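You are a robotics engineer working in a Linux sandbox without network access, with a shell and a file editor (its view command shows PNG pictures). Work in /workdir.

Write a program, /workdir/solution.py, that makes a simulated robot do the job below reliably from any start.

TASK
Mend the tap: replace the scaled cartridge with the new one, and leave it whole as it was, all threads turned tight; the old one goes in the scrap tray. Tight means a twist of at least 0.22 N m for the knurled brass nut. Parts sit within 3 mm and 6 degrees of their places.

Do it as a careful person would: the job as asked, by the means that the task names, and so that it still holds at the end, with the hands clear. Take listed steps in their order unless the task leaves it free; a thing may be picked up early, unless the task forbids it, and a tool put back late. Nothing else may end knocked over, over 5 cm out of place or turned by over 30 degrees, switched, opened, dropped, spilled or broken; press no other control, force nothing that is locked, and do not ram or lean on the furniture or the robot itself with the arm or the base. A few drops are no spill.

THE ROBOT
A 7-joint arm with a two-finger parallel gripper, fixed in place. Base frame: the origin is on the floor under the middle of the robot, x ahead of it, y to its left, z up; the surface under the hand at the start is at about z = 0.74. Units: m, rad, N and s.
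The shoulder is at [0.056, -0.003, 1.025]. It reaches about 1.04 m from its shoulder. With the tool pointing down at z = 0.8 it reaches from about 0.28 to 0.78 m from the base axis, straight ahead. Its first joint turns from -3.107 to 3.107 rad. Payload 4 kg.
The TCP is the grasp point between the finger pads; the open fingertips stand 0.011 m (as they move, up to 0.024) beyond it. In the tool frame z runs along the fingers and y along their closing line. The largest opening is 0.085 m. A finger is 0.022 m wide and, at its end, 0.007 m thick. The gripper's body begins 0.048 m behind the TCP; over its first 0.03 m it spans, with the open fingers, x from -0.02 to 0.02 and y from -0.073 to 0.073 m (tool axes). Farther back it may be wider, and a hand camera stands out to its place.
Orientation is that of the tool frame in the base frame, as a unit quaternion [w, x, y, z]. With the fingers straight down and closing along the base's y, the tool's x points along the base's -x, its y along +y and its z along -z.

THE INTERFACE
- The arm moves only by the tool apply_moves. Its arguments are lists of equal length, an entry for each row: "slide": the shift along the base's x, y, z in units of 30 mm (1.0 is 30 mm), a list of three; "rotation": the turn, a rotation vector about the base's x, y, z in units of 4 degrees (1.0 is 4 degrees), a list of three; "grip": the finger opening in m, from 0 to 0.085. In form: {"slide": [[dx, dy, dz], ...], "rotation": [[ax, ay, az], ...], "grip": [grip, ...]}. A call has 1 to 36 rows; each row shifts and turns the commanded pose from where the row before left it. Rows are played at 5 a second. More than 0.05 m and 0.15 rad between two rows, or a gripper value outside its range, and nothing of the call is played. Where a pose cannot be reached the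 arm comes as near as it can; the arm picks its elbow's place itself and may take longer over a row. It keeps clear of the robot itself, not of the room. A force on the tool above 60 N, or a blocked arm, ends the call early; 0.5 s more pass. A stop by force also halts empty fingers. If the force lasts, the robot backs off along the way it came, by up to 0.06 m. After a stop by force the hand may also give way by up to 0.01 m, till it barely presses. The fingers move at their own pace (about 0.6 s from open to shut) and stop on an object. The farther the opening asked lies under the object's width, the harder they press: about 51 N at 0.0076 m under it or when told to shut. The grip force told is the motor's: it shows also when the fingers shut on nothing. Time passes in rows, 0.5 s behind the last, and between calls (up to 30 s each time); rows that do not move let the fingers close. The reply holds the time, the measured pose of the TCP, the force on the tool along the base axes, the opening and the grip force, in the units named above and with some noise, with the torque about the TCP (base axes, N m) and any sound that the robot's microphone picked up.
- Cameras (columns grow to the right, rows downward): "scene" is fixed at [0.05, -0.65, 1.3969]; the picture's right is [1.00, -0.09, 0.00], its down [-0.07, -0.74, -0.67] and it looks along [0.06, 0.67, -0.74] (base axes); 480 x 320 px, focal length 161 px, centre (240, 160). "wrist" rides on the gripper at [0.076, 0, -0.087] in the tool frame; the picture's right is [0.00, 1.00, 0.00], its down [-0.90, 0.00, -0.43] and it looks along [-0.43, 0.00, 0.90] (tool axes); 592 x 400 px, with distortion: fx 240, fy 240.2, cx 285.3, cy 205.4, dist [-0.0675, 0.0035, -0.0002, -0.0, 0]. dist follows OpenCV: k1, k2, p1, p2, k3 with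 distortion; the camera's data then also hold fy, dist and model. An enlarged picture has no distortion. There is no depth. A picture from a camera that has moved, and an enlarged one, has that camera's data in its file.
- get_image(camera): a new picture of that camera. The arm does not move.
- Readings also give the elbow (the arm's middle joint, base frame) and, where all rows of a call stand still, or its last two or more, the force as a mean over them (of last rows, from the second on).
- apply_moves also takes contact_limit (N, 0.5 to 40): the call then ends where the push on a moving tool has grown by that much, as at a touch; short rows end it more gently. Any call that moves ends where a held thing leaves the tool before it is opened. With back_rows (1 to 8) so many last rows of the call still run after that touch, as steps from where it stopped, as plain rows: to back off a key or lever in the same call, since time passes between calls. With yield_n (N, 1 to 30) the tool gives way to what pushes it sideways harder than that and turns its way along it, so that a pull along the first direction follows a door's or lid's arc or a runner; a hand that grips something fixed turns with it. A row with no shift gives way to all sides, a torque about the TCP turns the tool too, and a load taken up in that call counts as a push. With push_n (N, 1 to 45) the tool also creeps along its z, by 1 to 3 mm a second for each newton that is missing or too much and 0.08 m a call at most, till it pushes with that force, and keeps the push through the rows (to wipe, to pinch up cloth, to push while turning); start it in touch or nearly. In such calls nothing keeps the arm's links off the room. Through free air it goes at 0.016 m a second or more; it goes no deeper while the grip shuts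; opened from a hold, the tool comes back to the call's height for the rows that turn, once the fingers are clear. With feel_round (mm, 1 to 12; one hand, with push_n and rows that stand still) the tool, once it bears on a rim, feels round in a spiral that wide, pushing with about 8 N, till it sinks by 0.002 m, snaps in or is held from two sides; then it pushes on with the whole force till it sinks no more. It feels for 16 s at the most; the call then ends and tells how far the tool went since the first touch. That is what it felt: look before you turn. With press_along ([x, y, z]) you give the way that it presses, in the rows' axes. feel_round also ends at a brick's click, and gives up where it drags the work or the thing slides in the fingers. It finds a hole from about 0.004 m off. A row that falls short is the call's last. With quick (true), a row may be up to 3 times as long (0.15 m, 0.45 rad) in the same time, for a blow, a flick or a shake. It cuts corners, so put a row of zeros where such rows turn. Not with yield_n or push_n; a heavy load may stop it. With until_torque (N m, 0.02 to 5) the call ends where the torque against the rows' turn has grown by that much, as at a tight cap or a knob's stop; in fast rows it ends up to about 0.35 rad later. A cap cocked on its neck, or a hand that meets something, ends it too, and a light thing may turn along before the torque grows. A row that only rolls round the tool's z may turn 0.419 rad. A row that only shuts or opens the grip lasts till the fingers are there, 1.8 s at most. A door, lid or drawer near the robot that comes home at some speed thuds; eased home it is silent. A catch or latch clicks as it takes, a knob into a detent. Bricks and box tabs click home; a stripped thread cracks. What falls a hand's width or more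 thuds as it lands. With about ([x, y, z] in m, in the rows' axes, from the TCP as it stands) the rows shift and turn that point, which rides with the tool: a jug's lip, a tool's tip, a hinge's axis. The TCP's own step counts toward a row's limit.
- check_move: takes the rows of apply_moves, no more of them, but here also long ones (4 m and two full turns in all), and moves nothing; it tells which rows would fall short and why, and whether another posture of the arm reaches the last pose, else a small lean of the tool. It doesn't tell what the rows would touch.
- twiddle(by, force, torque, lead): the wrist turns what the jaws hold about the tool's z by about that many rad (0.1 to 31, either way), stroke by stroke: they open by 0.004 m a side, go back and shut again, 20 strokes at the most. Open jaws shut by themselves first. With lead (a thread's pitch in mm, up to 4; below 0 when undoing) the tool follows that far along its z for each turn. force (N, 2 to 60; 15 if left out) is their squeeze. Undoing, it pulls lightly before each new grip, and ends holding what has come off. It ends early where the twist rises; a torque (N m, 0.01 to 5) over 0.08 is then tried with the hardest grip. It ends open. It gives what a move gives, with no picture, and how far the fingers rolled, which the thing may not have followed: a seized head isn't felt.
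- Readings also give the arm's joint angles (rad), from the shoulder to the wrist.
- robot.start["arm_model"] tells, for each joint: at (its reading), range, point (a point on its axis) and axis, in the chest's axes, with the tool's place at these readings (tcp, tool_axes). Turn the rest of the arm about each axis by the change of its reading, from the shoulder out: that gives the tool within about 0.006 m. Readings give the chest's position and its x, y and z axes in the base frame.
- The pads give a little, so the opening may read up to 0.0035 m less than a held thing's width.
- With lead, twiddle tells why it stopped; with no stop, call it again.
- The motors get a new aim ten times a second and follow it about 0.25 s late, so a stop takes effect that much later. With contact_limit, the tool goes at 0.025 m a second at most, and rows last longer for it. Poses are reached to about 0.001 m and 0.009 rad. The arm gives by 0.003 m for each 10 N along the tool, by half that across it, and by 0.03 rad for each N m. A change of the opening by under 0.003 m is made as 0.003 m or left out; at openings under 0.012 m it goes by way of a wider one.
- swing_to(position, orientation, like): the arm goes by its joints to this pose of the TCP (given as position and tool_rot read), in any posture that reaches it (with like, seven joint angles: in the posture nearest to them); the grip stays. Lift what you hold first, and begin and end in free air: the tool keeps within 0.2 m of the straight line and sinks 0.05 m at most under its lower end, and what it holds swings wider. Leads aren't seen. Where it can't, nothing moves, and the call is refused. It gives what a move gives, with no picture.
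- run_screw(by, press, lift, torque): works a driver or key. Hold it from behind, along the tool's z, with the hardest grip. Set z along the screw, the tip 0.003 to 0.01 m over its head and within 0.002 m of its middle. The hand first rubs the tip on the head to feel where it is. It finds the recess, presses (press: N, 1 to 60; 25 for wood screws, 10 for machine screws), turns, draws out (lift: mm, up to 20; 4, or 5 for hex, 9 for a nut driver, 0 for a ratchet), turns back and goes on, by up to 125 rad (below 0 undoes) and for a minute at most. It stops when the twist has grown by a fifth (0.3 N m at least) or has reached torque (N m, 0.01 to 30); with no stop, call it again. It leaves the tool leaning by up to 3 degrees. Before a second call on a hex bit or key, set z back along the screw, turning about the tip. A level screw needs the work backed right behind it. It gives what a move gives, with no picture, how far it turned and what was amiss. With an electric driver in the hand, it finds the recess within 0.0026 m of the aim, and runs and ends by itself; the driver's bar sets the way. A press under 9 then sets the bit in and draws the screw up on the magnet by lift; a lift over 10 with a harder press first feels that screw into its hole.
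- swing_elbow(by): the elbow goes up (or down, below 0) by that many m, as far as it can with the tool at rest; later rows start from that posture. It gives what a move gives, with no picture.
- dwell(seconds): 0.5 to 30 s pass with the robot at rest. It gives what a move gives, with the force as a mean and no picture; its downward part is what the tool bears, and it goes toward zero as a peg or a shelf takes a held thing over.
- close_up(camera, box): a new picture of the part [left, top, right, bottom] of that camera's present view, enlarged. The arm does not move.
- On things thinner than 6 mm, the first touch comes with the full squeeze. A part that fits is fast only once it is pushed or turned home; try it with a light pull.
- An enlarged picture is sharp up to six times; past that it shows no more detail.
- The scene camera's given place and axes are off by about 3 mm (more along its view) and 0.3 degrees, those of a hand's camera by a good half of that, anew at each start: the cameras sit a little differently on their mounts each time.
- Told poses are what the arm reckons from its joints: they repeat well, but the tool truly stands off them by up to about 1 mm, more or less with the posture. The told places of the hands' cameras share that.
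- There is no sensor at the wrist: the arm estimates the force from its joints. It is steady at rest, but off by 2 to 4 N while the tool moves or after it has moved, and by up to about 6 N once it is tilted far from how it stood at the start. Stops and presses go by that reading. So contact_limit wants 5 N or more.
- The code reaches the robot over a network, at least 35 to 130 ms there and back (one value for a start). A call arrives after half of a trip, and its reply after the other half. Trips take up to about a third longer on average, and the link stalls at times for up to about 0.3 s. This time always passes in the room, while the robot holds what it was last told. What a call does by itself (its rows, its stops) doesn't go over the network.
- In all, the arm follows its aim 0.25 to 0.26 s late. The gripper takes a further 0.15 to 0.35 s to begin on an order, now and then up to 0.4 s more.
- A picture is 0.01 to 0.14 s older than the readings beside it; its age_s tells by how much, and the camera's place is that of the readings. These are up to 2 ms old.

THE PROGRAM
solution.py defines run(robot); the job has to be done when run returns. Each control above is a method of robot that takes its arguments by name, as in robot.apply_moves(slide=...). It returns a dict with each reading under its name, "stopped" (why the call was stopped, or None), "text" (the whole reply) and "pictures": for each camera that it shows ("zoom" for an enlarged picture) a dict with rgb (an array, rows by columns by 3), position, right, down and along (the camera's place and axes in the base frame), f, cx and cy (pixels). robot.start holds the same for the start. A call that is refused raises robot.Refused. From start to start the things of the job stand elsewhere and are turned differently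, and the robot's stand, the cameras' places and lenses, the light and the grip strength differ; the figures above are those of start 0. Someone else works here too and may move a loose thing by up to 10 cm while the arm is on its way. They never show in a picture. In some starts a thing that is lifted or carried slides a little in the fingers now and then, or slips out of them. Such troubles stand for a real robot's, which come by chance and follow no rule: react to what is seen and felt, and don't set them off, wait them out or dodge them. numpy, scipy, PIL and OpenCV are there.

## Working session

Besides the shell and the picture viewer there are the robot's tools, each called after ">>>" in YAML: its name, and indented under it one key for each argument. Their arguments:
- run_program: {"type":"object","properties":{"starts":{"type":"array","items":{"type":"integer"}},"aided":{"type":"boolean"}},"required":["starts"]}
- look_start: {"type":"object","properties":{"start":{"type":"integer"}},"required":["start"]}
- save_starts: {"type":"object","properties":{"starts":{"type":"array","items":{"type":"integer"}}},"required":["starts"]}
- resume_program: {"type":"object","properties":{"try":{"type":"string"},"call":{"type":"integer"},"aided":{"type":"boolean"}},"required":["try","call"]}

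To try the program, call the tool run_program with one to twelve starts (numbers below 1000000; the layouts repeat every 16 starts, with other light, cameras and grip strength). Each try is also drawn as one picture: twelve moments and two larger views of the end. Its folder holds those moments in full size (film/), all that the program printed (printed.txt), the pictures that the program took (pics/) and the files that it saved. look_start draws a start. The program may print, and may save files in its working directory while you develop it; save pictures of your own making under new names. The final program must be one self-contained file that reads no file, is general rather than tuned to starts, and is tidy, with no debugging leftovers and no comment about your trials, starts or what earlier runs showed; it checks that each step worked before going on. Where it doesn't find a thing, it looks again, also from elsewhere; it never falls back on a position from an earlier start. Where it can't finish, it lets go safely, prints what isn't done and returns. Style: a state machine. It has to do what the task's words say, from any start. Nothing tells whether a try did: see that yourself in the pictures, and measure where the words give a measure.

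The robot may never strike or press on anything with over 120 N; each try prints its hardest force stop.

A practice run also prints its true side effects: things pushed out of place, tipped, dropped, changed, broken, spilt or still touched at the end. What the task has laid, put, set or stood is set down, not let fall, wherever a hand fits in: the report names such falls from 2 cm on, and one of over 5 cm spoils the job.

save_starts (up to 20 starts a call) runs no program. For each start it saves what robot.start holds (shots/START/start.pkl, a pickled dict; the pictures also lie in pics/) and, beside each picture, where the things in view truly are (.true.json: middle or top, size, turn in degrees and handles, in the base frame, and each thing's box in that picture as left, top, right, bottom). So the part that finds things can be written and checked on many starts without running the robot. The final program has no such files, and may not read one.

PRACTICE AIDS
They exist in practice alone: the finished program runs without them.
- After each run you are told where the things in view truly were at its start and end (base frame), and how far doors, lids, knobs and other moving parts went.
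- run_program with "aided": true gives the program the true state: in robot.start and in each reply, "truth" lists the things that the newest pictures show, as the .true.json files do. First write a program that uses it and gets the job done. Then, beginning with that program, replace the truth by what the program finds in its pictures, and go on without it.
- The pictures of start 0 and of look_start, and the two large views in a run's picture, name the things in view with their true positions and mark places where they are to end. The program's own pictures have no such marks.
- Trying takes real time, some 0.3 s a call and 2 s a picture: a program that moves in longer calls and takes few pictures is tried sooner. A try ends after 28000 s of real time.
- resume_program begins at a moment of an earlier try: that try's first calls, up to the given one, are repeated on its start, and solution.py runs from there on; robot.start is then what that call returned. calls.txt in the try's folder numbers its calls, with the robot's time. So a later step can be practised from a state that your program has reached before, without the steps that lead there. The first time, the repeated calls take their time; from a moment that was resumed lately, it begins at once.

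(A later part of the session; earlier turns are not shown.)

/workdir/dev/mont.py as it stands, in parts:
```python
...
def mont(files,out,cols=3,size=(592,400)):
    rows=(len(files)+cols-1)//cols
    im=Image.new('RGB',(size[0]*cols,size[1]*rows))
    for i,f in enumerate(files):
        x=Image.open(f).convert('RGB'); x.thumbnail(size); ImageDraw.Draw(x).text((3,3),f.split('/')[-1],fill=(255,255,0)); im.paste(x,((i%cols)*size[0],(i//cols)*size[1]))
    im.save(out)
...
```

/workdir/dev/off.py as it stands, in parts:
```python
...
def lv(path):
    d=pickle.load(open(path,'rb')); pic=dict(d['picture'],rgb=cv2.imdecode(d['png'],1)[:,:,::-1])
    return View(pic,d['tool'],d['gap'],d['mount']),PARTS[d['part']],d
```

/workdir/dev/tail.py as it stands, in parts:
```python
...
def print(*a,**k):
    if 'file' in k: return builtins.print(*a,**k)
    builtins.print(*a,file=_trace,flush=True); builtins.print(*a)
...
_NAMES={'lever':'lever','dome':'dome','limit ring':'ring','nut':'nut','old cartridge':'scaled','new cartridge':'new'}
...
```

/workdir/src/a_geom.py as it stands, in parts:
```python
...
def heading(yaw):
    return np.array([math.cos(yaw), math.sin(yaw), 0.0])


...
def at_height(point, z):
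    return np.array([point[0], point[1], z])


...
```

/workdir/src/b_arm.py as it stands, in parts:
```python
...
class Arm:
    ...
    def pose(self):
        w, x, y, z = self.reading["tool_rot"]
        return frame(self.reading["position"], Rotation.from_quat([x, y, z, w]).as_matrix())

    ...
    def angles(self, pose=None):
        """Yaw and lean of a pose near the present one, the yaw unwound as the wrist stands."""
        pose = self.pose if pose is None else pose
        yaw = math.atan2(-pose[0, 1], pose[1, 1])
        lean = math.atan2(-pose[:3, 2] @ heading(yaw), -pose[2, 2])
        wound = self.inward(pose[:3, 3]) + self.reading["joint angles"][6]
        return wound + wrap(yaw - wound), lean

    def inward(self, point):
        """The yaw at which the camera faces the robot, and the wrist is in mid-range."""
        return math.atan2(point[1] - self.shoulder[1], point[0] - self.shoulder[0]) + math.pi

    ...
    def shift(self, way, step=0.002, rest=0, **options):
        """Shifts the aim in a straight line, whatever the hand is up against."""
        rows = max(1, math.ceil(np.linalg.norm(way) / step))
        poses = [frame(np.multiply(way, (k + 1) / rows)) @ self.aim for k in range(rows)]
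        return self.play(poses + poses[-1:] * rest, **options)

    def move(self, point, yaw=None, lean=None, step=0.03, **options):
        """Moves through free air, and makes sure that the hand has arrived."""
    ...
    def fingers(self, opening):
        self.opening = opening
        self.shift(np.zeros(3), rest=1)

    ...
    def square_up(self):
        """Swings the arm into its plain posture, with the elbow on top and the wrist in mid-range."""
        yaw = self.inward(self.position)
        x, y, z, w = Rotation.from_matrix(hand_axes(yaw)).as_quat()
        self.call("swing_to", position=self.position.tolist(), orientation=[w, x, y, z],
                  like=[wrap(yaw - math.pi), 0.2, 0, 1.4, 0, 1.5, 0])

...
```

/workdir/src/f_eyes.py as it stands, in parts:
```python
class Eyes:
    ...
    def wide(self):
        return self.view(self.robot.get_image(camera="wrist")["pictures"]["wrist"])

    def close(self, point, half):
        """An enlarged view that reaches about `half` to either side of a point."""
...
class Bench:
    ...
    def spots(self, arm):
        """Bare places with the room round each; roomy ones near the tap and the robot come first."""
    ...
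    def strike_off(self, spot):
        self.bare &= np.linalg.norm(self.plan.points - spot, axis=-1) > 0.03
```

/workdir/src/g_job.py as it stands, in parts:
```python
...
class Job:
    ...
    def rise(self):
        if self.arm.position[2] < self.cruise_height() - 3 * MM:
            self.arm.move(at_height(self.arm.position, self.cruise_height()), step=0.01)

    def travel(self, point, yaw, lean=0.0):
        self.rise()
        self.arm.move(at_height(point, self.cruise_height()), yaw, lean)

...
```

```bash
cd /workdir && cat src/g_job.py
```

```text
# ---------------------------------------------------------------------------- the job

PULL_LEAN = 42 * DEG    # leaning keeps the wrist near the shoulder, which then has strength to spare
TIGHT = 0.65            # N m on the nut, with a margin over what the task asks
SURE = 0.42             # share of an outline that has to lie on edges
SQUEEZE = 0.009         # under a part's width: the full grip, but no snap if the part slips
TRIES = 3               # for each step


def grip_pose(part, pose, yaw, lean=0.0):
    """Where the TCP has to be to hold an upright part."""
    tips = (pose[:3, 3] + UP * (part.hold * MM + 0.011 * abs(math.sin(lean)))
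            - heading(yaw) * 0.0095 * math.sin(lean))
    return tips - fingertip(part.width * MM) * hand_axes(yaw, lean)[:, 2]


class Job:
    """The state machine. A state does one thing, checks it, and returns the state that follows."""

    def __init__(self, robot):
        self.arm = Arm(robot)
        self.eyes = Eyes(robot, self.arm)
        parts = tap_parts()
        self.lever, self.dome, self.ring, self.nut, self.old, self.new = parts
        self.bench = Bench(parts)
        self.steps = [(part, "bench") for part in parts[:4]] + [(self.old, "tray")]
        self.steps += [(part, "tap") for part in (self.new, self.nut, self.ring, self.dome, self.lever)]
        self.tries = 0

    @property
    def part(self):
        return self.steps[0][0]

    @property
    def goal(self):
        return self.steps[0][1]

    def run(self):
        state = self.survey
        while state is not None:
            try:
                state = state()
            except (Trouble, self.arm.robot.Refused) as trouble:
                print(f"{state.__name__}: {trouble}")
                self.tries += 1
                if state == self.give_up:
                    return
                state = self.recover if self.tries < TRIES else self.give_up

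    # ------------------------------------------------------------------ getting about

    def cruise_height(self):
        """The TCP's height at which the fingers and what they hold pass over the tap."""
        hang = 0.026
        if self.arm.held is not None:
            hang = max(hang, -(self.arm.pose[:3, :3] @ self.arm.held[:3, 3])[2])
        return BENCH + self.bench.tap_top() + 0.012 + hang

    def rise(self):
        if self.arm.position[2] < self.cruise_height() - 3 * MM:
            self.arm.move(at_height(self.arm.position, self.cruise_height()), step=0.01)

    def travel(self, point, yaw, lean=0.0):
        self.rise()
        self.arm.move(at_height(point, self.cruise_height()), yaw, lean)

    def hover(self, point):
        """Brings the camera over a point, or as near to that as the arm reaches."""
        yaw, radius = self.arm.inward(point), self.arm.radius(point)
        self.travel(point + heading(yaw) * (radius - np.clip(radius - self.eyes.offset, 0.3, 0.68)), yaw)

    def stand_upright(self, elbow_out=False):
        """Changes the arm's posture over the bench, with an empty hand that hardly leans."""
        if not self.arm.elbow_is(elbow_out):
            yaw = self.arm.inward(self.arm.position)
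            self.travel(self.arm.shoulder - heading(yaw) * 0.6, yaw, 12 * DEG)
            self.arm.swing_elbow(elbow_out)

    def lookouts(self):
        """Views of the bench: from here, from the fixed camera, then from high up all round."""
        yield self.eyes.wide()
        yield self.eyes.scene()
        ahead = self.arm.inward(self.arm.position)
        for swing in (0, 30, -30, 60, -60):
            yaw = ahead + swing * DEG
            self.rise()
            self.arm.move(at_height(self.arm.shoulder - heading(yaw) * 0.55, BENCH + 0.31), yaw, 20 * DEG)
            yield self.eyes.wide()

    # ------------------------------------------------------------------ holding a part

    def open_for(self, part):
        self.arm.fingers(min(WIDE_OPEN, part.width * MM + 0.026))

    def close_on(self, part):
        """Shuts the fingers, and checks by their opening that they have the part."""
        self.arm.fingers(max(0.0, part.width * MM - SQUEEZE))
        if abs(self.arm.gap - part.width * MM) > 3.5 * MM:
            self.open_for(part)
            raise Trouble(f"the fingers have not got the {part.name}")
        self.arm.held = np.linalg.inv(self.arm.pose) @ part.pose
        self.arm.held[1, 3] = 0

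    def let_go(self, place):
        part = self.part
        part.place, part.pose, self.arm.held = place, self.arm.pose @ self.arm.held, None
        self.open_for(part)

    def check_hold(self):
        """Looks how the part sits in the fingers, for it may have slid."""
        part = self.part
        view = self.eyes.close(carry(self.arm.pose @ self.arm.held, UP * min(part.height / 2, 0.03)), 0.04)
        for slack in ((4, 6), (12, 30)):
            pose, share = find_held(view, part, view.tool @ self.arm.held, slack)
            if share > SURE:
                self.arm.held = np.linalg.inv(view.tool) @ pose
                return
        if self.arm.gap < part.width * MM - 3.5 * MM:
            raise Dropped(f"the {part.name} is no longer in the fingers")

    def hand_for(self, pose):
        """Position, yaw and lean of the hand that has the held part upright at this pose."""
        lean = math.atan2(self.arm.held[0, 2], -self.arm.held[2, 2])
        yaw = self.arm.inward(pose[:3, 3])
        if self.part.lines:
            yaw = yaw_of(pose) - yaw_of(hand_axes(0, lean) @ self.arm.held[:3, :3])
        return pose[:3, 3] - hand_axes(yaw, lean) @ self.arm.held[:3, 3], yaw, lean

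    def present(self, pose, height):
        """Holds the part upright at some height over a pose."""
        point, yaw, lean = self.hand_for(pose)
        self.arm.move(point + UP * height, yaw, lean, step=0.015)

    def foot(self):
        return carry(self.arm.pose, self.arm.held[:3, 3])

    def stand_on(self, pose):
        """Lowers the held part onto a surface, by touch."""
        self.travel(*self.hand_for(pose))
        self.present(pose, 0.035)
        self.check_hold()
        self.present(pose, 0.012)
        touched = self.arm.touch_down(0.025)
        if not touched or abs(self.foot()[2] - pose[2, 3]) > 7 * MM:
            raise Trouble(f"the {self.part.name} has not come down where it should")
        self.arm.unload()

    # ------------------------------------------------------------------ states: looking

    def survey(self):
        """Finds the tap by its wooden block."""
        self.arm.square_up()
        for view in self.lookouts():
            for middle, _, _ in self.eyes.blobs(view, "wood", BLOCK_TOP * MM, 0.06, 0.2, 0.05):
                self.hover(middle)
                for near, _, yaw in self.eyes.blobs(self.eyes.wide(), "wood", BLOCK_TOP * MM,
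                                                    0.06, 0.2, 0.05):
                    if flat(near - middle) < 0.06:
                        pose, share = find_block(self.eyes.close(near, 0.12), near, yaw)
                        if share > SURE:
                            self.bench.tap = upright(at_height(pose[:3, 3], BENCH), yaw_of(pose))
                            return self.measure_tap
        raise Trouble("the tap is not to be seen")

    def measure_tap(self):
        """Looks at the tap from all sides: for its axis, the camera's mount, and the bench round it."""
        rough, self.bench.tap = self.bench.tap, None
        axis, close, wide = rough[:3, 3], [], []
        for swing in (-110, 0, 110):
            self.travel(axis, self.arm.inward(axis) + swing * DEG)
            close.append(self.eyes.close(axis + UP * 0.02, 0.1))
            wide.append(self.eyes.wide())
        self.hover(axis)
        close.append(self.eyes.close(axis + UP * 0.02, 0.13))
        wide.append(self.eyes.wide())
        pose, share = self.eyes.calibrate(close, rough)
        if share < 0.6:
            raise Trouble("the tap's block does not look as it should")
        handle = find_yaw(close[-1], self.lever, frame(UP * self.lever.seat * MM) @ pose)
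        if abs(wrap(yaw_of(handle) - yaw_of(pose))) > math.pi / 2:
            pose = upright(pose[:3, 3], yaw_of(pose) + math.pi)
        self.bench.tap = upright(at_height(pose[:3, 3], BENCH), yaw_of(pose))
        for view in wide + [self.eyes.first]:
            view.remount(self.eyes.mount)
            self.bench.chart(view)
        self.find_tray(wide)
        self.find_loose(self.new)
        return self.next_step

    def find_tray(self, views=()):
        for view in itertools.chain(views, self.lookouts()):
            for middle, sides, yaw in self.eyes.blobs(view, "red", TRAY_RIM, 0.07, 0.19, 0.03):
                if np.abs(sides - TRAY_SIZE).max() < 0.025:
                    self.bench.tray = upright(at_height(middle, BENCH + TRAY_FLOOR), yaw)
                    return
        raise Trouble("the scrap tray is not to be seen")

    def sight(self, part, place):
        """Whether the part stands on the bench near this place; if so its pose is noted."""
        self.hover(place)
        near = upright(at_height(place, BENCH))
        view = self.eyes.close(near[:3, 3] + UP * part.height / 2, max(0.06, part.handle + 0.015))
        pose, share = find_standing(view, part, near, 25)
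        if share > SURE:
            part.place, part.pose = "bench", pose
        return share > SURE

    def find_loose(self, part):
        """Looks for a loose part: where it was last, then at whatever may be it."""
        last = self.bench.tap[:3, 3] if part.pose is None else part.pose[:3, 3]
        if part.pose is not None and self.sight(part, last):
            return
        taken = [self.bench.tap[:3, 3]] + [p.pose[:3, 3] for p in self.bench.parts if p is not part
                                           and p.place == "bench" and p.colour == part.colour]
        for view in self.lookouts():
            blobs = self.eyes.blobs(view, part.colour, min(part.height / 2, 0.025),
                                    part.radius, 2 * part.radius + part.height + part.handle + 0.02)
            for middle, sides, yaw in sorted(blobs, key=lambda blob: flat(blob[0] - last))[:4]:
                ends = (-1, 1) if part.handle and sides[0] > 0.075 else (0,)
                for end in ends:
                    place = middle + end * heading(yaw) * (sides[0] / 2 - part.radius)
                    if all(flat(place - other) > 0.02 for other in taken):
                        if self.sight(part, place):
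                            return
                        taken.append(place)
        raise Trouble(f"the {part.name} is not to be seen")

    # ------------------------------------------------------------------ states: sequence

    def next_step(self):
        if not self.steps:
            return self.withdraw
        if self.goal != "tap" and self.part.place == "tap":
            return self.grip_fitted
        return self.pick

    def step_done(self):
        self.rise()
        self.steps.pop(0)
        self.tries = 0
        return self.next_step

    def withdraw(self):
        self.rise()
        self.arm.fingers(WIDE_OPEN)
        yaw = self.arm.inward(self.arm.position)
        self.arm.move(at_height(self.arm.shoulder - heading(yaw) * 0.42, BENCH + 0.3), yaw, 0.0)

    # ------------------------------------------------------------------ states: taking apart

    def grip_fitted(self):
        part, arm = self.part, self.arm
        part.pose = self.bench.seat(part)
        yaw = yaw_of(self.bench.tap) if part.lines else arm.inward(part.pose[:3, 3])
        lean = PULL_LEAN * part.tight
        point = grip_pose(part, part.pose, yaw, lean)
        self.stand_upright(elbow_out=part.tight)
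        self.open_for(part)
        self.travel(point, yaw, lean)
        arm.move(point, step=0.008, contact_limit=12)
        if part is self.nut:
            return self.centre_on_nut
        self.close_on(part)
        return self.pull_off

    def centre_on_nut(self):
        """Takes the tap's axis from the nut, seen from where the camera will see the held parts."""
        nut = self.nut
        view = self.eyes.close(nut.pose[:3, 3] + UP * nut.height / 2, 0.04)
        pose, share = refine([view], nut, nut.pose, [1.5, 1.5, 1, 0.01, 0.01, 0.01],
                             windows=(2, 1.2, 0.8, 0.5, 0.4, 0.3))
        if share > SURE:
            self.bench.tap[:2, 3] = nut.pose[:2, 3] = pose[:2, 3]
            self.arm.move(at_height(pose[:3, 3], self.arm.aim[2, 3]))
        return self.unscrew

    def pull_off(self):
        """Pulls straight up, harder and harder, till the part follows."""
        arm, start = self.arm, self.arm.position
        free = (self.part.entry + 5) * MM
        while arm.position[2] - start[2] < free:
            if arm.aim[2, 3] - arm.position[2] > 0.03 or not arm.shift(UP * 0.004, step=0.002, rest=1):
                arm.unload()
                raise Trouble(f"the {self.part.name} does not come off")
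        return self.lift_off

    def unscrew(self):
        """Undoes the nut; whenever the turning stops, a light pull tells whether it is free."""
        nut, arm, turned = self.nut, self.arm, 0.0
        for _ in range(8):
            gently = {"torque": 0.4} if turned > math.pi else {}
            text = arm.call("twiddle", by=-2 * math.pi, force=30, lead=-THREAD_PITCH, **gently)
            turned -= arm.reading["fingers rolled"]
            if "stopped" in text or turned > 7 * math.pi:
                nut.pose = frame(UP * nut.entry * MM) @ self.bench.seat(nut)
                self.close_on(nut)
                start = arm.position
                arm.shift(UP * 0.005, rest=2)
                if arm.position[2] - start[2] > 3.5 * MM:
                    return self.lift_off
                arm.unload()
        raise Trouble("the nut does not come off")

    def lift_off(self):
        part = self.part
        part.place = "hand"
        self.rise()
        self.check_hold()
        if self.foot()[2] < BENCH + self.bench.tap_top() or self.arm.gap < part.width * MM - 3.5 * MM:
            raise Dropped(f"the {part.name} has not come along")
        return self.scrap if self.goal == "tray" else self.park

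    def park(self):
        """Sets the held part down at a free spot, turned so that it is easy to take again."""
        part, arm = self.part, self.arm
        for spot in self.bench.spots(arm):
            pose = upright(spot, arm.inward(spot) + math.pi * part.keyed)
            point, yaw, lean = self.hand_for(pose)
            if not all(arm.reaches(at_height(point, z), yaw, lean)
                       for z in (point[2], self.cruise_height())):
                continue
            hands = (frame(point, hand_axes(yaw, lean)),
                     frame(grip_pose(part, pose, arm.inward(spot)), hand_axes(arm.inward(spot))))
            if min(self.bench.clearance(part, pose, hand, WIDE_OPEN) for hand in hands) > 0.025:
                break
        else:
            raise Trouble(f"there is no room for the {part.name}")
        self.bench.strike_off(spot)
        self.stand_on(pose)
        self.let_go("bench")
        part.pose = upright(at_height(part.pose[:3, 3], BENCH), yaw_of(part.pose))
        return self.step_done if self.goal == "bench" else self.pick

    def scrap(self):
        """Stands the old cartridge in the tray, and sees that the tray is still round it."""
        def over_tray():
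            middle = self.bench.tray[:3, 3]
            return upright(middle, self.arm.inward(middle) + math.pi)

        point, yaw, lean = self.hand_for(over_tray())
        self.travel(point + heading(yaw) * 0.06, yaw, lean)
        self.find_tray()
        self.stand_on(over_tray())
        self.let_go("tray")
        self.rise()
        self.stand_upright()
        self.hover(self.bench.tray[:3, 3])
        self.find_tray()
        inside = carry(np.linalg.inv(self.bench.tray), self.part.pose[:3, 3])[:2]
        if (np.abs(inside) > TRAY_SIZE / 2).any():
            self.part.place = "bench"
            raise Trouble("the old cartridge has missed the tray")
        return self.step_done

    # ------------------------------------------------------------------ states: putting together

    def choose_grip(self, part):
        """Yaw and lean for a loose part: in reach, with room, and as upright as may be."""
        inward = self.arm.inward(part.pose[:3, 3])
        if part.lines:
            usual = yaw_of(part.pose) + math.pi * part.keyed
            yaws = usual + np.arange(0, 360, 90 if part.keyed else 180) * DEG
        else:
            usual, yaws = inward, inward + np.arange(0, 360, 15) * DEG
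        options = []
        for yaw, lean in itertools.product(yaws, np.array([0, 20, 30, 40, 50]) * DEG):
            point = grip_pose(part, part.pose, yaw, lean)
            if all(self.arm.reaches(at_height(point, z), yaw, lean)
                   for z in (point[2], self.cruise_height() + part.hold * MM / 2)):
                room = self.bench.clearance(part, None, frame(point, hand_axes(yaw, lean)),
                                            min(WIDE_OPEN, part.width * MM + 0.026))
                options.append((min(room, 0.012) / 0.004 - lean - 0.1 * abs(wrap(yaw - usual)), yaw, lean))
        if not options:
            raise Trouble(f"the {part.name} is out of reach")
        return max(options)[1:]

    def pick(self):
        """Takes a loose part from the bench, with a last look just over it."""
        part, arm = self.part, self.arm
        self.rise()
        self.stand_upright()
        self.open_for(part)
        self.find_loose(part)
        yaw, lean = self.choose_grip(part)
        point = grip_pose(part, part.pose, yaw, lean)
        self.travel(point, yaw, lean)
        arm.move(point + UP * (part.height - part.hold * MM + 0.012), step=0.015)
        view = self.eyes.close(part.pose[:3, 3] + UP * part.height / 2, 0.045)
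        pose, share = refine([view], part, part.pose, [2, 2, 0.3, 0.01, 0.01, 2 * bool(part.lines) + 0.01],
                             windows=(2, 1.2, 0.8, 0.5, 0.4))
        if share * looks_right(view, part, pose) < SURE:
            raise Trouble(f"the {part.name} is no longer where it was")
        part.pose = pose
        point = grip_pose(part, pose, yaw, lean)
        arm.move(point, step=0.004, contact_limit=8)
        self.close_on(part)
        part.place = "hand"
        arm.shift(UP * 0.02, step=0.005)
        self.check_hold()
        if self.goal != "tap":
            return self.scrap if self.goal == "tray" else self.park
        return self.fit

    def fit(self):
        """Lowers the held part into or over the tap, feeling for the way if it catches."""
        part, arm = self.part, self.arm
        seat = self.bench.seat(part)
        point, yaw, lean = self.hand_for(seat)
        if abs(lean) > 12 * DEG or abs(wrap(yaw - arm.inward(point))) > 125 * DEG:
            return self.park
        clear = BENCH + self.bench.tap_top() + 0.005 - seat[2, 3]
        self.travel(point, yaw, lean)
        self.check_hold()
        self.present(seat, clear)
        arm.sounds = ""
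        arm.touch_down(clear + 0.008)
        if self.foot()[2] - seat[2, 3] > (part.entry + 2.5) * MM:
            self.feel_round()
        if self.foot()[2] - seat[2, 3] > (part.entry + 2.5) * MM:
            raise Trouble(f"the {part.name} does not go on")
        if part.keyed:
            self.push(30, until=lambda: self.foot()[2] < seat[2, 3] + 0.5 * MM)
        arm.unload()
        self.let_go("tap")
        return self.screw_on if part is self.nut else self.press_home

    def feel_round(self):
        self.arm.call("apply_moves", slide=[[0, 0, 0]] * 3, rotation=[[0, 0, 0]] * 3,
                      grip=[self.arm.opening] * 3, push_n=10, feel_round=3, press_along=[0, 0, -1])

    def push(self, most, until):
        """Presses down harder and harder, up to a force or till something has happened."""
        arm = self.arm
        while not until() and arm.force[2] < most and arm.position[2] - arm.aim[2, 3] < 0.045:
            if not arm.shift(-UP * 0.003, step=0.0015, rest=1):
                break

    def screw_on(self):
        nut, arm = self.nut, self.arm
        point = grip_pose(nut, frame(UP * nut.entry * MM) @ self.bench.seat(nut), 0.0)
        arm.move(point, arm.inward(point), 0.0, step=0.003)
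        for _ in range(7):
            text = arm.call("twiddle", by=2 * math.pi, force=30, lead=THREAD_PITCH, torque=TIGHT)
            arm.opening = arm.gap
            if "rose to the torque" in text and abs(arm.reading["fingers rolled"]) < 0.3:
                return self.press_home
        raise Trouble("the nut does not get tight")

    def press_home(self):
        """Bears on the part's top with the fingertips: to make it click, and to feel its height."""
        part, arm = self.part, self.arm
        clicks = part in (self.dome, self.lever)
        top = self.bench.seat(part)[:3, 3] + UP * (part.height + fingertip(part.crown * MM))
        arm.move(at_height(arm.position, top[2] + 0.012), step=0.008)
        arm.move(top + UP * 0.012, arm.inward(top), 0.0)
        arm.fingers(part.crown * MM)
        arm.touch_down(0.018)
        if part.tight:
            self.push(52 if clicks else 25, until=lambda: clicks and "snap" in arm.sounds)
            arm.unload()
        proud = arm.position[2] - top[2]
        arm.move(top + UP * 0.012, step=0.004)
        if abs(proud) > 2.5 * MM or clicks and "snap" not in arm.sounds:
            raise Trouble(f"the {part.name} is not home ({proud / MM:.1f} mm)")
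        return self.step_done

    # ------------------------------------------------------------------ states: when it goes wrong

    def recover(self):
        """Gets the hand clear, and goes on from where the part now is."""
        part, arm = self.part, self.arm
        arm.unload()
        if self.bench.plan is None:
            return self.survey
        if part.place == "hand" and arm.gap > part.width * MM - 3.5 * MM:
            self.rise()
            return self.scrap if self.goal == "tray" else self.park
        if part.place == "hand":
            part.place, part.pose = "bench", upright(at_height(self.foot(), BENCH))
        arm.held = None
        self.open_for(part)
        self.rise()
        if part.place == "tap" and self.goal == "tap":
            return self.screw_on if part is self.nut else self.press_home
        return self.next_step

    def give_up(self):
        print("Not done:", ", ".join(f"{part.name} to the {goal}" for part, goal in self.steps))


def run(robot):
    Job(robot).run()
```

```bash
cd /workdir && cat dev/build.sh dev/tail.py dev/off.py dev/show.py dev/sub.py dev/skip.py; ls dev; ls runs | tail -40
```

```text
#!/bin/bash
cd /workdir; cat src/[a-y]_*.py "$@" > solution.py; python3 -c "import ast;ast.parse(open('solution.py').read())" && python3 -m pyflakes solution.py 2>/dev/null | head; wc -l solution.py


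# ======================= development logging (not part of the final program)
import pickle, traceback, builtins, time as _time
_trace=open('trace.txt','w')
def print(*a,**k):
    if 'file' in k: return builtins.print(*a,**k)
    builtins.print(*a,file=_trace,flush=True); builtins.print(*a)
def note(*a): builtins.print(*a,file=_trace,flush=True)
_STD=('time_s','position','tool_rot','ft_force','moment','finger_gap','grasp_force','joint angles','elbow','chest position','chest axes','mean force','stops so far',"joints allow a turn about the tool's z of")
_NAMES={'lever':'lever','dome':'dome','limit ring':'ring','nut':'nut','old cartridge':'scaled','new cartridge':'new'}
class _Spy:
    def __init__(s,r): s._r=r; s.start=r.start; s.Refused=r.Refused; s.n=0; s.truth=None; s.t=0; s.log=open('log.txt','w')
    def __getattr__(s,k):
        f=getattr(s._r,k)
        def g(**kw):
            s.n+=1; r=f(**kw)
            if r.get('truth'): s.truth=r['truth']
            if 'position' in r:
                s.t=r['time_s']; extra=[l for l in r['text'].split('\n') if l.split(':')[0] not in _STD]
                o={a:b for a,b in kw.items() if a not in('slide','rotation','grip')}
                d=np.sum(kw['slide'],0)*30 if 'slide' in kw else np.zeros(3)
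                print(s.n,k,o or '','d %.1f %.1f %.1f'%tuple(d),'p %.1f %.1f %.1f'%tuple(np.array(r['position'])*1e3),'F',*r['ft_force'],'M',*r['moment'],'g %.1f'%(r['finger_gap']*1e3),'j3 %.2f'%r['joint angles'][2],*extra,file=s.log,flush=True)
                for l in extra:
                    if 'heard' in l or 'left the tool' in l or 'out of reach' in l or (k=='twiddle' and 'stopped' in l) or 'feel_round' in kw or 'above 60' in l: note('     #%d'%s.n,l[:150],'Fz',r['ft_force'][2])
            return r
        return g
def _ps(p): return '(%.1f %.1f %.1f) y%.1f t%.1f'%(*(p[:3,3]*1e3),yaw_of(p)/DEG,tilt_of(p)/DEG)
_count=[0]
def _truth(part):
    for t in _spy.truth or []:
        if _NAMES.get(part.name,'?') in t['name'] and 'centre' in t: return 'T(%.0f %.0f %.0f) y%.0f t%s'%(t['centre'][0]*1e3,t['centre'][1]*1e3,t['foot_top_z'][0]*1e3,t['yaw']+(90 if part.keyed else -90),t['tilt'])
    return ''
def _save(kind,view,part,near,pose,share,extra=None):
    _count[0]+=1; name='v%02d_%s_%s'%(_count[0],kind,part.name.split()[0])
    im=np.ascontiguousarray(view.picture['rgb'][:,:,::-1])
    pickle.dump(dict(picture={k:v for k,v in view.picture.items() if k!='rgb'},png=cv2.imencode('.png',im)[1],tool=view.tool,gap=view.gap,mount=_job.eyes.mount,part=part.name,near=near,pose=pose,share=share,extra=extra,truth=_spy.truth),open(name+'.pkl','wb'))
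    return name
_fs,_fh=find_standing,find_held
def find_standing(view,part,near,spread):
    pose,share=_fs(view,part,near,spread); n=_save('stand',view,part,near,pose,share,spread)
    note('   ',n,_ps(pose),'%.2f'%share,_truth(part)); return pose,share
def find_held(view,part,near,slack):
    pose,share=_fh(view,part,near,slack); n=_save('held',view,part,near,pose,share,slack)
    d=view.tool[:3,:3].T@(pose[:3,3]-near[:3,3])*1e3
    note('   ',n,_ps(pose),'d %.1f %.1f %.1f'%tuple(d),'%.2f'%share,_truth(part)); return pose,share
_pr=Job.feel_round
def _fr(self): _pr(self); print('feel',self.part.name,self.arm.reading.get('the tool went since the first touch'))
Job.feel_round=_fr
def _wrap(name):
    f=getattr(Job,name)
    def g(self,*a,**k):
        note('%s %s #%d %.0fs'%(name,self.part.name if self.steps else '',_spy.n,_spy.t)); r=f(self,*a,**k)
        if name=='measure_tap': note('    tap',_ps(self.bench.tap),'mount',np.round(self.eyes.mount[:3]*1e3,1),np.round(self.eyes.mount[3:]/DEG,2),'tray',_ps(self.bench.tray))
        if name=='unscrew': note('    tap',_ps(self.bench.tap))
        return r
    g.__name__=name; setattr(Job,name,g)
for _n in ('survey','measure_tap','unscrew','grip_fitted','park','scrap','pick','fit','screw_on','press_home','recover','withdraw'): _wrap(_n)
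def run(robot):
    global _spy,_job
    _spy=_Spy(robot); _job=Job(_spy)
    try:
        if '_setup' in globals(): _setup(_job)
        _job.run()
    except Exception: traceback.print_exc(file=__import__('sys').stdout)
    print('END %.0fs'%_spy.t,_spy.n,'calls; steps left',len(_job.steps))
"""Offline helpers: load the program's source and saved pictures."""
import sys,pickle,json,glob,time,os
from dataclasses import replace
for n in sorted(glob.glob('/workdir/src/[a-y]_*.py')): exec(compile(open(n).read(),n,'exec'))
sys.path.insert(0,'/workdir/dev')
from mont import mont
def load(path,gap=0.085,mount=np.zeros(6)):
    d=pickle.load(open(path,'rb'))
    if len(d)==2:
        ref=load('/workdir/runs/014_start0/blk135.pkl'); v=View(d[0],None,gap,mount); v.tool=v.told@np.linalg.inv(ref.told)@ref.tool; return v
    pic,rep,pos,rot=d
    w,x,y,z=rot
    return View(pic,frame(pos,Rotation.from_quat([x,y,z,w]).as_matrix()),gap,mount)
def draw(view,items,name):
    im=cv2.resize(view.picture['rgb'][:,:,::-1].copy(),None,fx=2,fy=2,interpolation=cv2.INTER_CUBIC)
    for part,pose in items:
        pts,_=view.outline(part,pose)
        for u,v in view.project(carry(pose,pts)): cv2.circle(im,(int(round((u+.5)*2*8-4)),int(round((v+.5)*2*8-4))),14,(0,255,0),-1,cv2.LINE_AA,3)
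    cv2.imwrite(name,im); return name
def ps(pose): return '(%.1f %.1f %.1f) yaw %.1f tilt %.1f'%(*(pose[:3,3]*1e3),yaw_of(pose)/DEG,tilt_of(pose)/DEG)
def rect(v,pose,z,x0,x1,y0,y1,k,name,plane='z'):
    xs=np.arange(x0,x1,1/k); ys=np.arange(y1,y0,-1/k); X,Y=np.meshgrid(xs,ys)
    P=np.stack([X,Y,z+0*X],-1) if plane=='z' else (np.stack([z+0*X,X,Y],-1) if plane=='x' else np.stack([X,z+0*X,Y],-1))
    im=v.colours(carry(pose,P*MM)).astype(np.uint8)[:,:,::-1].copy()
    for x in range(int(np.ceil(x0/5)*5),int(x1),5): cv2.line(im,(int((x-x0)*k),0),(int((x-x0)*k),8),(0,255,0)); cv2.putText(im,str(x),(int((x-x0)*k)-6,20),0,.35,(0,255,0))
    for y in range(int(np.ceil(y0/5)*5),int(y1),5): cv2.line(im,(0,int((y1-y)*k)),(8,int((y1-y)*k)),(0,255,0)); cv2.putText(im,str(y),(10,int((y1-y)*k)+4),0,.35,(0,255,0))
    cv2.imwrite(name,im); return name
PARTS={p.name:p for p in tap_parts()}
def lv(path):
    d=pickle.load(open(path,'rb')); pic=dict(d['picture'],rgb=cv2.imdecode(d['png'],1)[:,:,::-1])
    return View(pic,d['tool'],d['gap'],d['mount']),PARTS[d['part']],d
exec(open('/workdir/dev/off.py').read())
out=[]
for a in sys.argv[1:]:
    run,_,nums=a.partition(':')
    for n in nums.split(','):
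        for f in sorted(glob.glob(f'/workdir/runs/{run}*/v{n}*.pkl')):
            v,part,d=lv(f); out.append(draw(v,[(part,d['pose'])],'/workdir/pics/%s_%s.png'%(f.split('/')[-2],f.split('/')[-1][:-4])))
mont(out,'/workdir/pics/m.png',cols=3 if len(out)<10 else 4,size=(592,400) if len(out)<10 else (460,311))
def sub(path,a,b,n=1):
    path='/workdir/'+path; s=open(path).read(); assert s.count(a)>=1,(path,a); open(path,'w').write(s.replace(a,b,n))
_rec=Job.recover
def recover(self):
    part=self.part
    if part.place=='hand' and self.arm.gap<part.width*MM-3.5*MM:
        n=_spy.n; p=self.arm.position-self.bench.tap[:3,3]
        self.arm.held=None; self.open_for(part); self.arm.move(at_height(self.arm.position,BENCH+0.27)); self.hover(self.bench.tap[:3,3]); self.eyes.wide(); t=_truth(part); self.eyes.scene()
        print('DROP',part.name,'goal',self.goal,'#%d'%n,'hand-tap',np.round(p*1e3),'tap',np.round(self.bench.tap[:2,3]*1e3),t or _truth(part))
        part.place='gone'; self.steps=[s for s in self.steps if s[0] is not part]; self.tries=0
        return self.next_step
    return _rec(self)
Job.recover=recover
base.py
build.sh
c0.npy
cfg.py
e1.py
e2.py
e3.py
e4.py
e5.py
e6.py
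e7.py
m1.py
m2.py
m3.py
m4.py
m5.py
meas.py
model.py
modelconst.py
mont.py
mount0.npy
off.py
pose_023_start2.npy
pose_024_start7.npy
show.py
skip.py
sub.py
t1.py
t2.py
t3.py
t4.py
t5.py
t6.py
t7.py
tail.py
013_start4
014_start0
015_start0
016_start0
017_start0
017_start1
017_start2
017_start3
017_start4
017_start5
018_start1
019_start5
020_start1
020_start10
020_start11
020_start4
020_start6
020_start7
020_start8
020_start9
021_start7
022_start1
022_start12
022_start13
022_start14
022_start15
022_start17
022_start18
022_start2
022_start23
022_start24
022_start6
022_start7
023_start2
024_start7
025_start1
026_start1
027_start1
028_start1
029_start0
```

```bash
cd /workdir && cat dev/base.py dev/e6.py dev/cfg.py dev/modelconst.py; cat dev/m5.py; cat shots/0/pics/000_scene.true.json | head -120
```

```text
import numpy as np, cv2, math, pickle
from scipy.spatial.transform import Rotation as Rot
rad=math.radians
def R_of(r):
    w,x,y,z=r['tool_rot']; return Rot.from_quat([x,y,z,w]).as_matrix()
def Rz(a): return Rot.from_rotvec([0,0,a]).as_matrix()
def down(yaw,pitch=0.0):
    return Rz(yaw)@Rot.from_rotvec([0,-pitch,0]).as_matrix()@np.diag([-1.,1,-1])
def Z(z): return np.array([0,0,z])
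def tip(g): return 0.011+0.057*(math.sqrt(1-(g/0.114-0.087)**2)-0.7525)
STD=('time_s','position','tool_rot','ft_force','moment','finger_gap','grasp_force','joint angles','elbow','chest position','chest axes','mean force','stops so far',"joints allow a turn about the tool's z of")
class Arm:
    def __init__(s,robot):
        s.r=robot; s.last=robot.start; s.grip=0.085 if s.last['grasp_force']<3 else 0.0; s.sync()
    def sync(s): s.cp=s.p; s.cR=s.R
    @property
    def p(s): return np.array(s.last['position'])
    @property
    def R(s): return R_of(s.last)
    def log(s,tag):
        r=s.last
        extra=[l[:110] for l in r['text'].split('\n') if l.split(':')[0] not in STD]
        tilt=np.degrees(s.R[:2,2])
        print(tag,'%.0fs'%r['time_s'],'p %.1f %.1f %.1f'%tuple(s.p*1e3),'e %.1f %.1f %.1f'%tuple((s.cp-s.p)*1e3),'yaw %.1f tl %.1f %.1f'%(np.degrees(s.yaw),*tilt),'F',*r['ft_force'],'M',*r['moment'],'g %.1f'%(r['finger_gap']*1e3),r['grasp_force'],*extra)
    @property
    def yaw(s):
        y=s.R[:,1]; return math.atan2(-y[0],y[1])
    def go(s,p=None,R=None,grip=None,step=0.03,rstep=0.12,tag=None,hold=0,**kw):
        p=s.cp if p is None else np.array(p,float); R=s.cR if R is None else R
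        if grip is not None: s.grip=grip
        d=p-s.cp; w=Rot.from_matrix(R@s.cR.T).as_rotvec()
        n=max(1,int(np.ceil(max(np.linalg.norm(d)/step,np.linalg.norm(w)/rstep))))
        rows=[(d/n,w/n)]*n+[(np.zeros(3),np.zeros(3))]*hold
        for i in range(0,len(rows),36):
            c=rows[i:i+36]
            s.last=s.r.apply_moves(slide=[list(a/0.03) for a,b in c],rotation=[list(b/math.radians(4)) for a,b in c],grip=[s.grip]*len(c),**kw)
            if s.last['stopped']: break
        s.cp,s.cR=p,R
        if s.last['stopped'] or 'push_n' in kw or 'yield_n' in kw:
            if 'on the row' in s.last['text'] and np.linalg.norm(d)>0:
                u=d/np.linalg.norm(d); s.cp=p+u*((s.p-p)@u)
            else: s.sync()
        if tag or (s.last['stopped'] and 'contact_limit' not in kw): s.log(tag or 'stop')
        return s.last
    def rel(s,d,**kw): return s.go(s.cp+np.array(d),**kw)
    def call(s,name,**kw):
        s.last=getattr(s.r,name)(**kw); s.sync(); s.log(name); return s.last
    def pic(s,cam='wrist',box=None,name=None):
        r=s.r.get_image(camera=cam) if box is None else s.r.close_up(camera=cam,box=[int(b) for b in box])
        pic=r['pictures'][cam if box is None else 'zoom']
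        if name:
            cv2.imwrite(name+'.png',pic['rgb'][:,:,::-1]); pickle.dump((pic,{k:v for k,v in r.items() if k!='pictures'},s.last['position'],s.last['tool_rot']),open(name+'.pkl','wb'))
        return pic
def project(pic,P):
    d=np.atleast_2d(P)-pic['position']; z=d@pic['along']; x=d@pic['right']/z; y=d@pic['down']/z
    if 'dist' in pic:
        k1,k2,p1,p2,k3=pic['dist']; r2=x*x+y*y; g=1+k1*r2+k2*r2**2+k3*r2**3
        x,y=x*g+2*p1*x*y+p2*(r2+2*x*x),y*g+p1*(r2+2*y*y)+2*p2*x*y
    return np.stack([pic['cx']+pic['f']*x,pic['cy']+pic.get('fy',pic['f'])*y],-1)
def zoom_at(a,P,half,name,cam='wrist',pic=None):
    pic=pic or a.pic(cam)
    u,v=project(pic,P)[0]
    return a.pic(cam,[u-half*1.48,v-half,u+half*1.48,v+half],name)
def tr(a,*names):
    r=a.r.get_image(camera='wrist')
    for t in r.get('truth',[]):
        if any(n in t['name'] for n in names): print('   T',t['name'],t['centre'],t['yaw'],t['tilt'],t['foot_top_z'])
def shoot(job,robot,names,tag):
    arm,eyes=job.arm,job.eyes
    p=np.array(WHERE); arm.move(at_height(p+heading(arm.inward(p))*0.076,BENCH+0.2),arm.inward(p),0.0)
    T=[t for t in robot.get_image(camera='wrist')['truth'] if any(n in t['name'] for n in names)]
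    t=T[0]; print(t); c=np.array(t['centre'])
    for k,(sw,h,back) in enumerate(((0,0.185,0.076),(90,0.185,0.0),(-90,0.185,0.0),(0,0.11,0.03))):
        yaw=arm.inward(c)+sw*DEG
        arm.move(at_height(arm.position,BENCH+0.185)); arm.move(at_height(c+heading(yaw)*back,BENCH+0.185),yaw,0.0); arm.move(at_height(arm.position,BENCH+h))
        for kind,v in (('w',eyes.wide()),('c',eyes.close(c,0.07))):
            pickle.dump(dict(picture={a:b for a,b in v.picture.items() if a!='rgb'},png=cv2.imencode('.png',np.ascontiguousarray(v.picture['rgb'][:,:,::-1]))[1],tool=v.tool,gap=v.gap,mount=eyes.mount,part=tag,truth=[t],pose=np.eye(4)),open('%s%d.pkl'%(kind,k),'wb'))
def run(robot):
    import types
    pics=robot.get_image(camera='wrist')['pictures']
    robot.start['pictures']=pics
    robot.start.setdefault('arm_model',pickle.load(open('/workdir/shots/0/start.pkl','rb'))['arm_model'] if False else MODEL)
    job=Job(robot); job.arm.shoulder=np.array([0.06,0,1.025])
    job.arm.fingers(WIDE_OPEN); job.arm.move(at_height(job.arm.position,BENCH+0.2)); job.arm.move(np.array([0.4,-0.35,0.96]),2.3,0.0); job.arm.square_up()
    job.eyes.mount=np.array(MOUNT[:3]+[0,0,0])*MM+np.array([0,0,0]+MOUNT[3:])*DEG
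    shoot(job,robot,NAMES,TAG)
NAMES=['new'];TAG='new cartridge';MOUNT=[2,0.1,1.1,-0.17,-0.03,0.08];WHERE=[0.639,-0.401,0.74]
import pickle
MODEL={'at': [-0.89727, 0.09582, 0.41888, 1.3439, -0.03927, 1.71042, -1.8326], 'range': [[-3.05433, 3.05433], [-2.19911, 2.19911], [-3.05433, 3.05433], [0.03491, 2.53073], [-3.05433, 3.05433], [-2.04204, 2.04204], [-3.05433, 3.05433]], 'point': [[0.06, 0.0, -0.1284], [0.0558, -0.0034, 0.0], [0.0634, -0.0231, 0.2094], [0.0821, -0.0372, 0.4186], [0.1417, -0.2349, 0.4473], [0.169, -0.3362, 0.4619], [0.1691, -0.3361, 0.2945]], 'axis': [[0.0, 0.0, 1.0], [0.7816, 0.6238, 0.0], [-0.0596, 0.0747, -0.9954], [0.9666, 0.2533, -0.0389], [-0.2563, 0.9566, -0.1387], [0.9659, 0.2588, 0.0], [0.0001, -0.0004, 1.0]], 'slides': [False, False, False, False, False, False, False], 'tcp': [0.1691, -0.336, 0.1524], 'tool_axes': [[-1.0, 0.0, 0.0001], [0.0, 1.0, 0.0004], [-0.0001, 0.0004, -1.0]]}
exec(open('/workdir/dev/off.py').read())
L=replace(PARTS['lever'],circles=[(23.3,0),(6.7,0)],lines=[],barrels=[(23.5,1,13)],profile=[(0,-1,23.5),(14,-1,23.5),(21.8,-1,17.8)])
for run,tilt in (('023_start2',116),('024_start7',175)):
    vs=[lv(f'/workdir/runs/{run}/c{k}.pkl') for k in range(4)]; t=vs[0][2]['truth'][0]; vs=[v[0] for v in vs]
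    best=[]
    c=np.array(t['centre'])
    for ax in ([1,0,0],[-1,0,0]):
      for yaw in range(0,360,10):
        R=turn(UP*yaw*DEG)@turn(np.array(ax)*tilt*DEG); p=frame(c-R@np.array([33,0,16.5])*MM,R)
        ps_=pose_grid(p,frame(p[:3,3]),(6,2),(6,2),(4,2),FIXED,FIXED,FIXED)
        s=sum(v.score(v.outline(L,p),ps_,1.0) for v in vs); best.append((s.max(),ps_[s.argmax()]))
    p=max(best,key=lambda b:b[0])[1]
    p,sh=refine(vs,L,p,[3,3,3,8,8,8],windows=(2,1.5,1,0.6,0.4)); print(run,ps(p),sh,p[:3,0])
    np.save(f'/workdir/dev/pose_{run}.npy',p)
    mont([draw(v,[(L,p)],f'/workdir/pics/{run}_d{k}.png') for k,v in enumerate(vs)],f'/workdir/pics/m_{run}.png',cols=4,size=(400,270))
{"time_s": 0.0, "things": [{"name": "new cartridge", "centre": [0.323, -0.442, 0.779], "size": [0.035, 0.038, 0.078], "yaw": 59.0, "tilt": 0, "foot_top_z": [0.74, 0.818], "box": [298, 217, 310, 230]}, {"name": "chrome dome", "centre": [0.453, -0.452, 0.848], "size": [0.054, 0.054, 0.039], "yaw": -135.0, "tilt": 0, "foot_top_z": [0.828, 0.867], "box": [337, 207, 357, 224]}, {"name": "tap lever", "centre": [0.429, -0.429, 0.886], "size": [0.047, 0.113, 0.033], "yaw": -135.0, "tilt": 0, "foot_top_z": [0.87, 0.903], "box": [327, 191, 361, 218]}, {"name": "scrap tray", "top": [0.264, -0.582, 0.744], "size": [0.126, 0.096], "yaw": -135.0}]}
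```

```bash
cd /workdir && cat dev/mont.py; python3 - <<'E'
exec(open('/workdir/dev/off.py').read())
out=[]
for run in ('023_start2','024_start7','028_start1'):
    for k in range(4):
        v,part,d=lv(f'runs/{run}/c{k}.pkl')
        cv2.imwrite(f'pics/t_{run}_{k}.png',v.picture['rgb'][:,:,::-1]); out.append(f'pics/t_{run}_{k}.png')
    print(d['truth'])
mont(out,'pics/m.png',cols=4,size=(474,320))
E
```

```text
import sys
from PIL import Image, ImageDraw
def mont(files,out,cols=3,size=(592,400)):
    rows=(len(files)+cols-1)//cols
    im=Image.new('RGB',(size[0]*cols,size[1]*rows))
    for i,f in enumerate(files):
        x=Image.open(f).convert('RGB'); x.thumbnail(size); ImageDraw.Draw(x).text((3,3),f.split('/')[-1],fill=(255,255,0)); im.paste(x,((i%cols)*size[0],(i//cols)*size[1]))
    im.save(out)
if __name__=='__main__':
    d=sys.argv[1]; n=sys.argv[2:]
    mont([f'{d}/{x}.png' for x in n],'/workdir/pics/m.png',cols=3 if len(n)>4 else 2)
[{'name': 'tap lever', 'centre': [0.464, -0.338, 0.759], 'size': [0.047, 0.113, 0.033], 'yaw': -31.0, 'tilt': 116, 'foot_top_z': [0.728, 0.791]}]
[{'name': 'tap lever', 'centre': [0.516, -0.23, 0.752], 'size': [0.047, 0.113, 0.033], 'yaw': -51.0, 'tilt': 175, 'foot_top_z': [0.731, 0.773]}]
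[{'name': 'new cartridge', 'centre': [0.639, -0.401, 0.76], 'size': [0.035, 0.038, 0.078], 'yaw': 131.0, 'tilt': 83, 'foot_top_z': [0.737, 0.784]}]
```

View /workdir/pics/m.png

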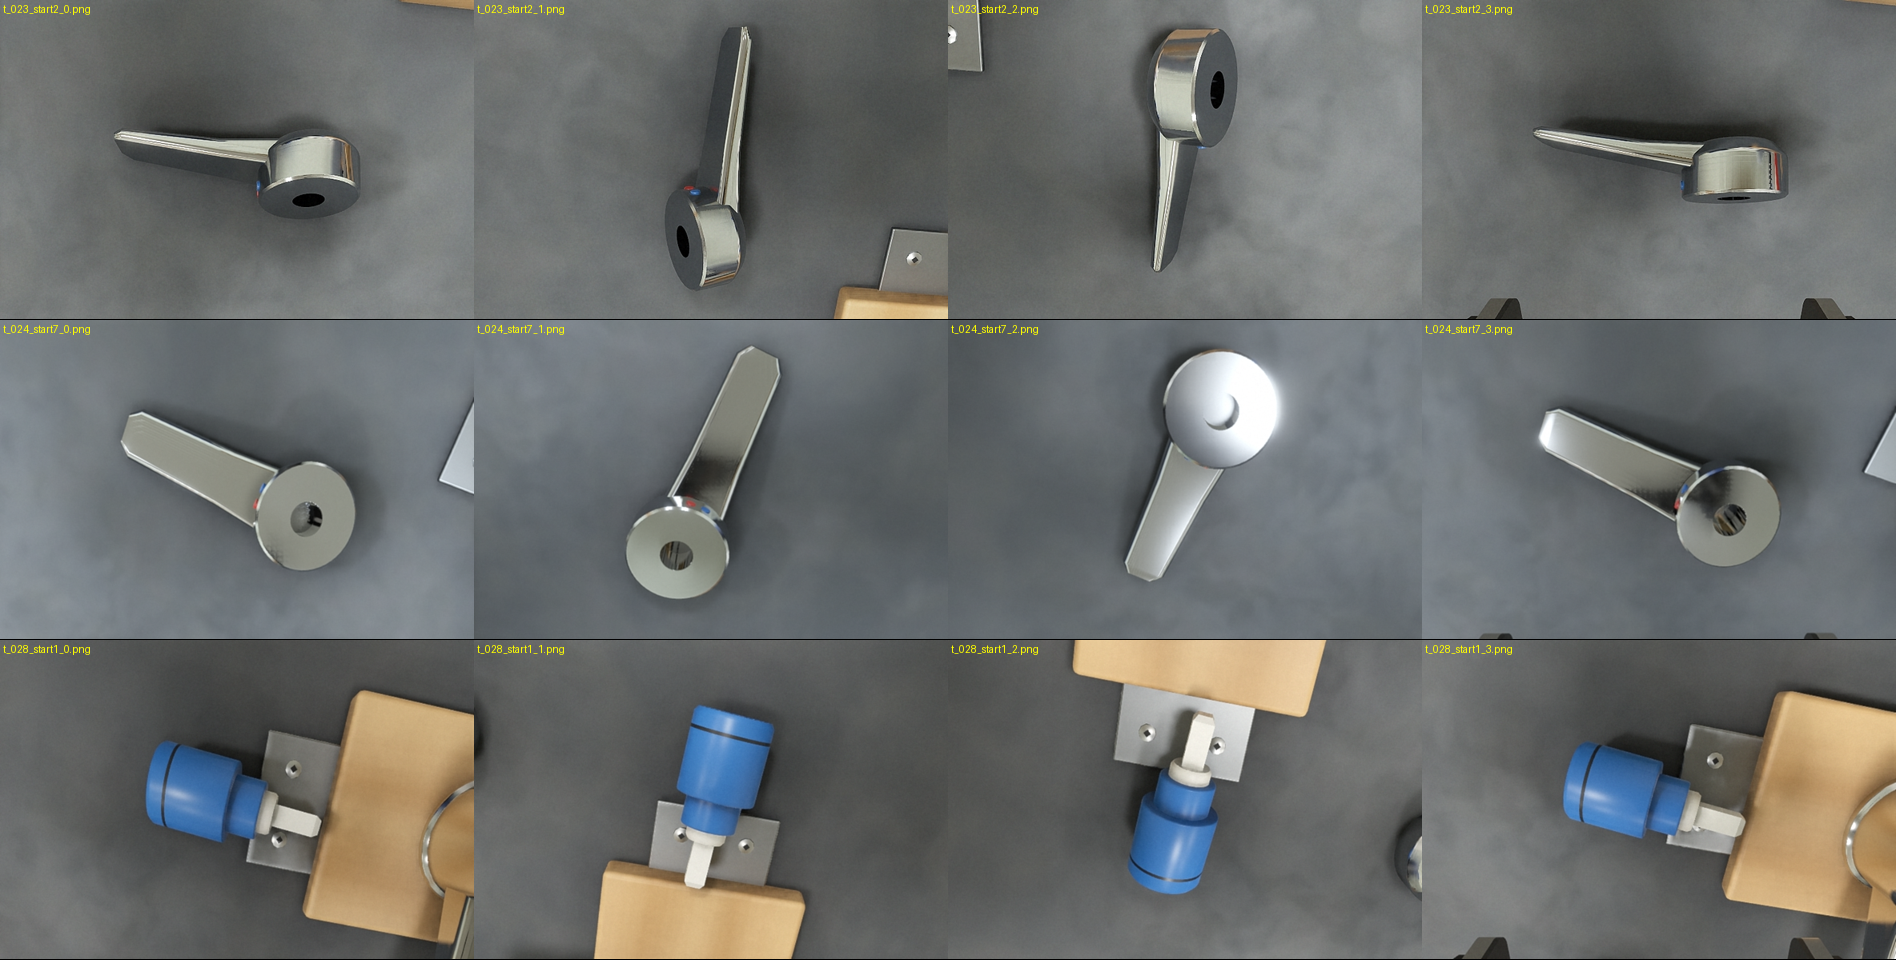

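View /workdir/start0/pics/000_scene.png

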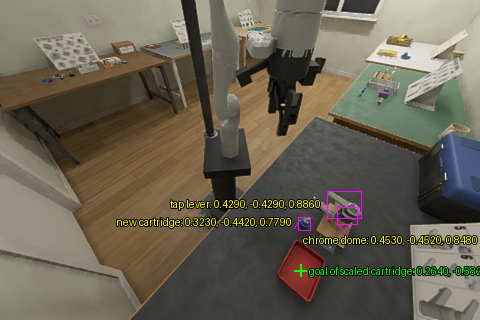

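```bash
cd /workdir && cat > dev/e8.py <<'E'
import random
def _dump(v,name,part,truth,**k):
    pickle.dump(dict(picture={a:b for a,b in v.picture.items() if a!='rgb'},png=cv2.imencode('.png',np.ascontiguousarray(v.picture['rgb'][:,:,::-1]))[1],tool=v.tool,gap=v.gap,mount=_job.eyes.mount,part=part.name,truth=truth,pose=np.eye(4),tap=_job.bench.tap,tray=_job.bench.tray,**k),open(name+'.pkl','wb'))
def _rounds(job,tag):
    axis=job.bench.tap[:3,3]; T=[]
    job.arm.move(at_height(job.arm.position,BENCH+0.19))
    for k,sw in enumerate((-110,0,110)):
        job.arm.move(at_height(axis,BENCH+0.19),job.arm.inward(axis)+sw*DEG,0.0)
        _spy.truth=None; v=job.eyes.wide(); T+=_spy.truth or []; _dump(v,'%s_r%d'%(tag,k),job.part,_spy.truth)
    return T
_mt=Job.measure_tap
def measure_tap(self):
    r=_mt(self); _rounds(self,'ref'); random.seed(int(self.bench.tap[0,3]*1e6)); return r
Job.measure_tap=measure_tap
def park(self):
    part,arm=self.part,self.arm; axis=self.bench.tap[:3,3]; tag=part.name.split()[0]
    near=random.random()<0.3
    if near:
        p=axis+heading(random.uniform(0,6.28))*random.uniform(0.02,0.07); self.travel(p,arm.inward(p),arm.angles()[1])
    else:
        p=self.bench.spots(arm)[0]; self.bench.strike_off(p)
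        self.rise(); arm.move(at_height(p,BENCH+0.24),arm.inward(p),random.uniform(55,80)*DEG); arm.move(at_height(p,BENCH+random.uniform(0.08,0.15)))
    arm.held=None; arm.fingers(WIDE_OPEN); arm.shift(-arm.pose[:3,2]*0.05,step=0.02); arm.move(at_height(arm.position,BENCH+0.22)); arm.move(np.array([0.4,-0.35,0.97]),arm.inward(axis),0.0)
    part.place='gone'; arm.square_up()
    T=[t for t in _rounds(self,tag) if _NAMES[part.name] in t['name'] and 'centre' in t]
    print('DROPPED',tag,'near' if near else 'far',T[:1])
    if T:
        c=np.array(T[0]['centre'])
        try:
            for k,(sw,back) in enumerate(((0,0.076),(100,0.0),(-100,0.0))):
                yaw=arm.inward(c)+sw*DEG
                arm.move(at_height(c+heading(yaw)*back,BENCH+0.19),yaw,0.0); _dump(self.eyes.close(c,0.08),'%s_c%d'%(tag,k),part,T[:1])
        except Trouble as e: print(e)
    self.steps=[s for s in self.steps if s[0] is not part and s[1]!='tap']; self.tries=0
    return self.next_step
Job.park=Job.scrap=park
E
dev/build.sh dev/tail.py dev/skip.py dev/e8.py
```

```text
1401 solution.py
```

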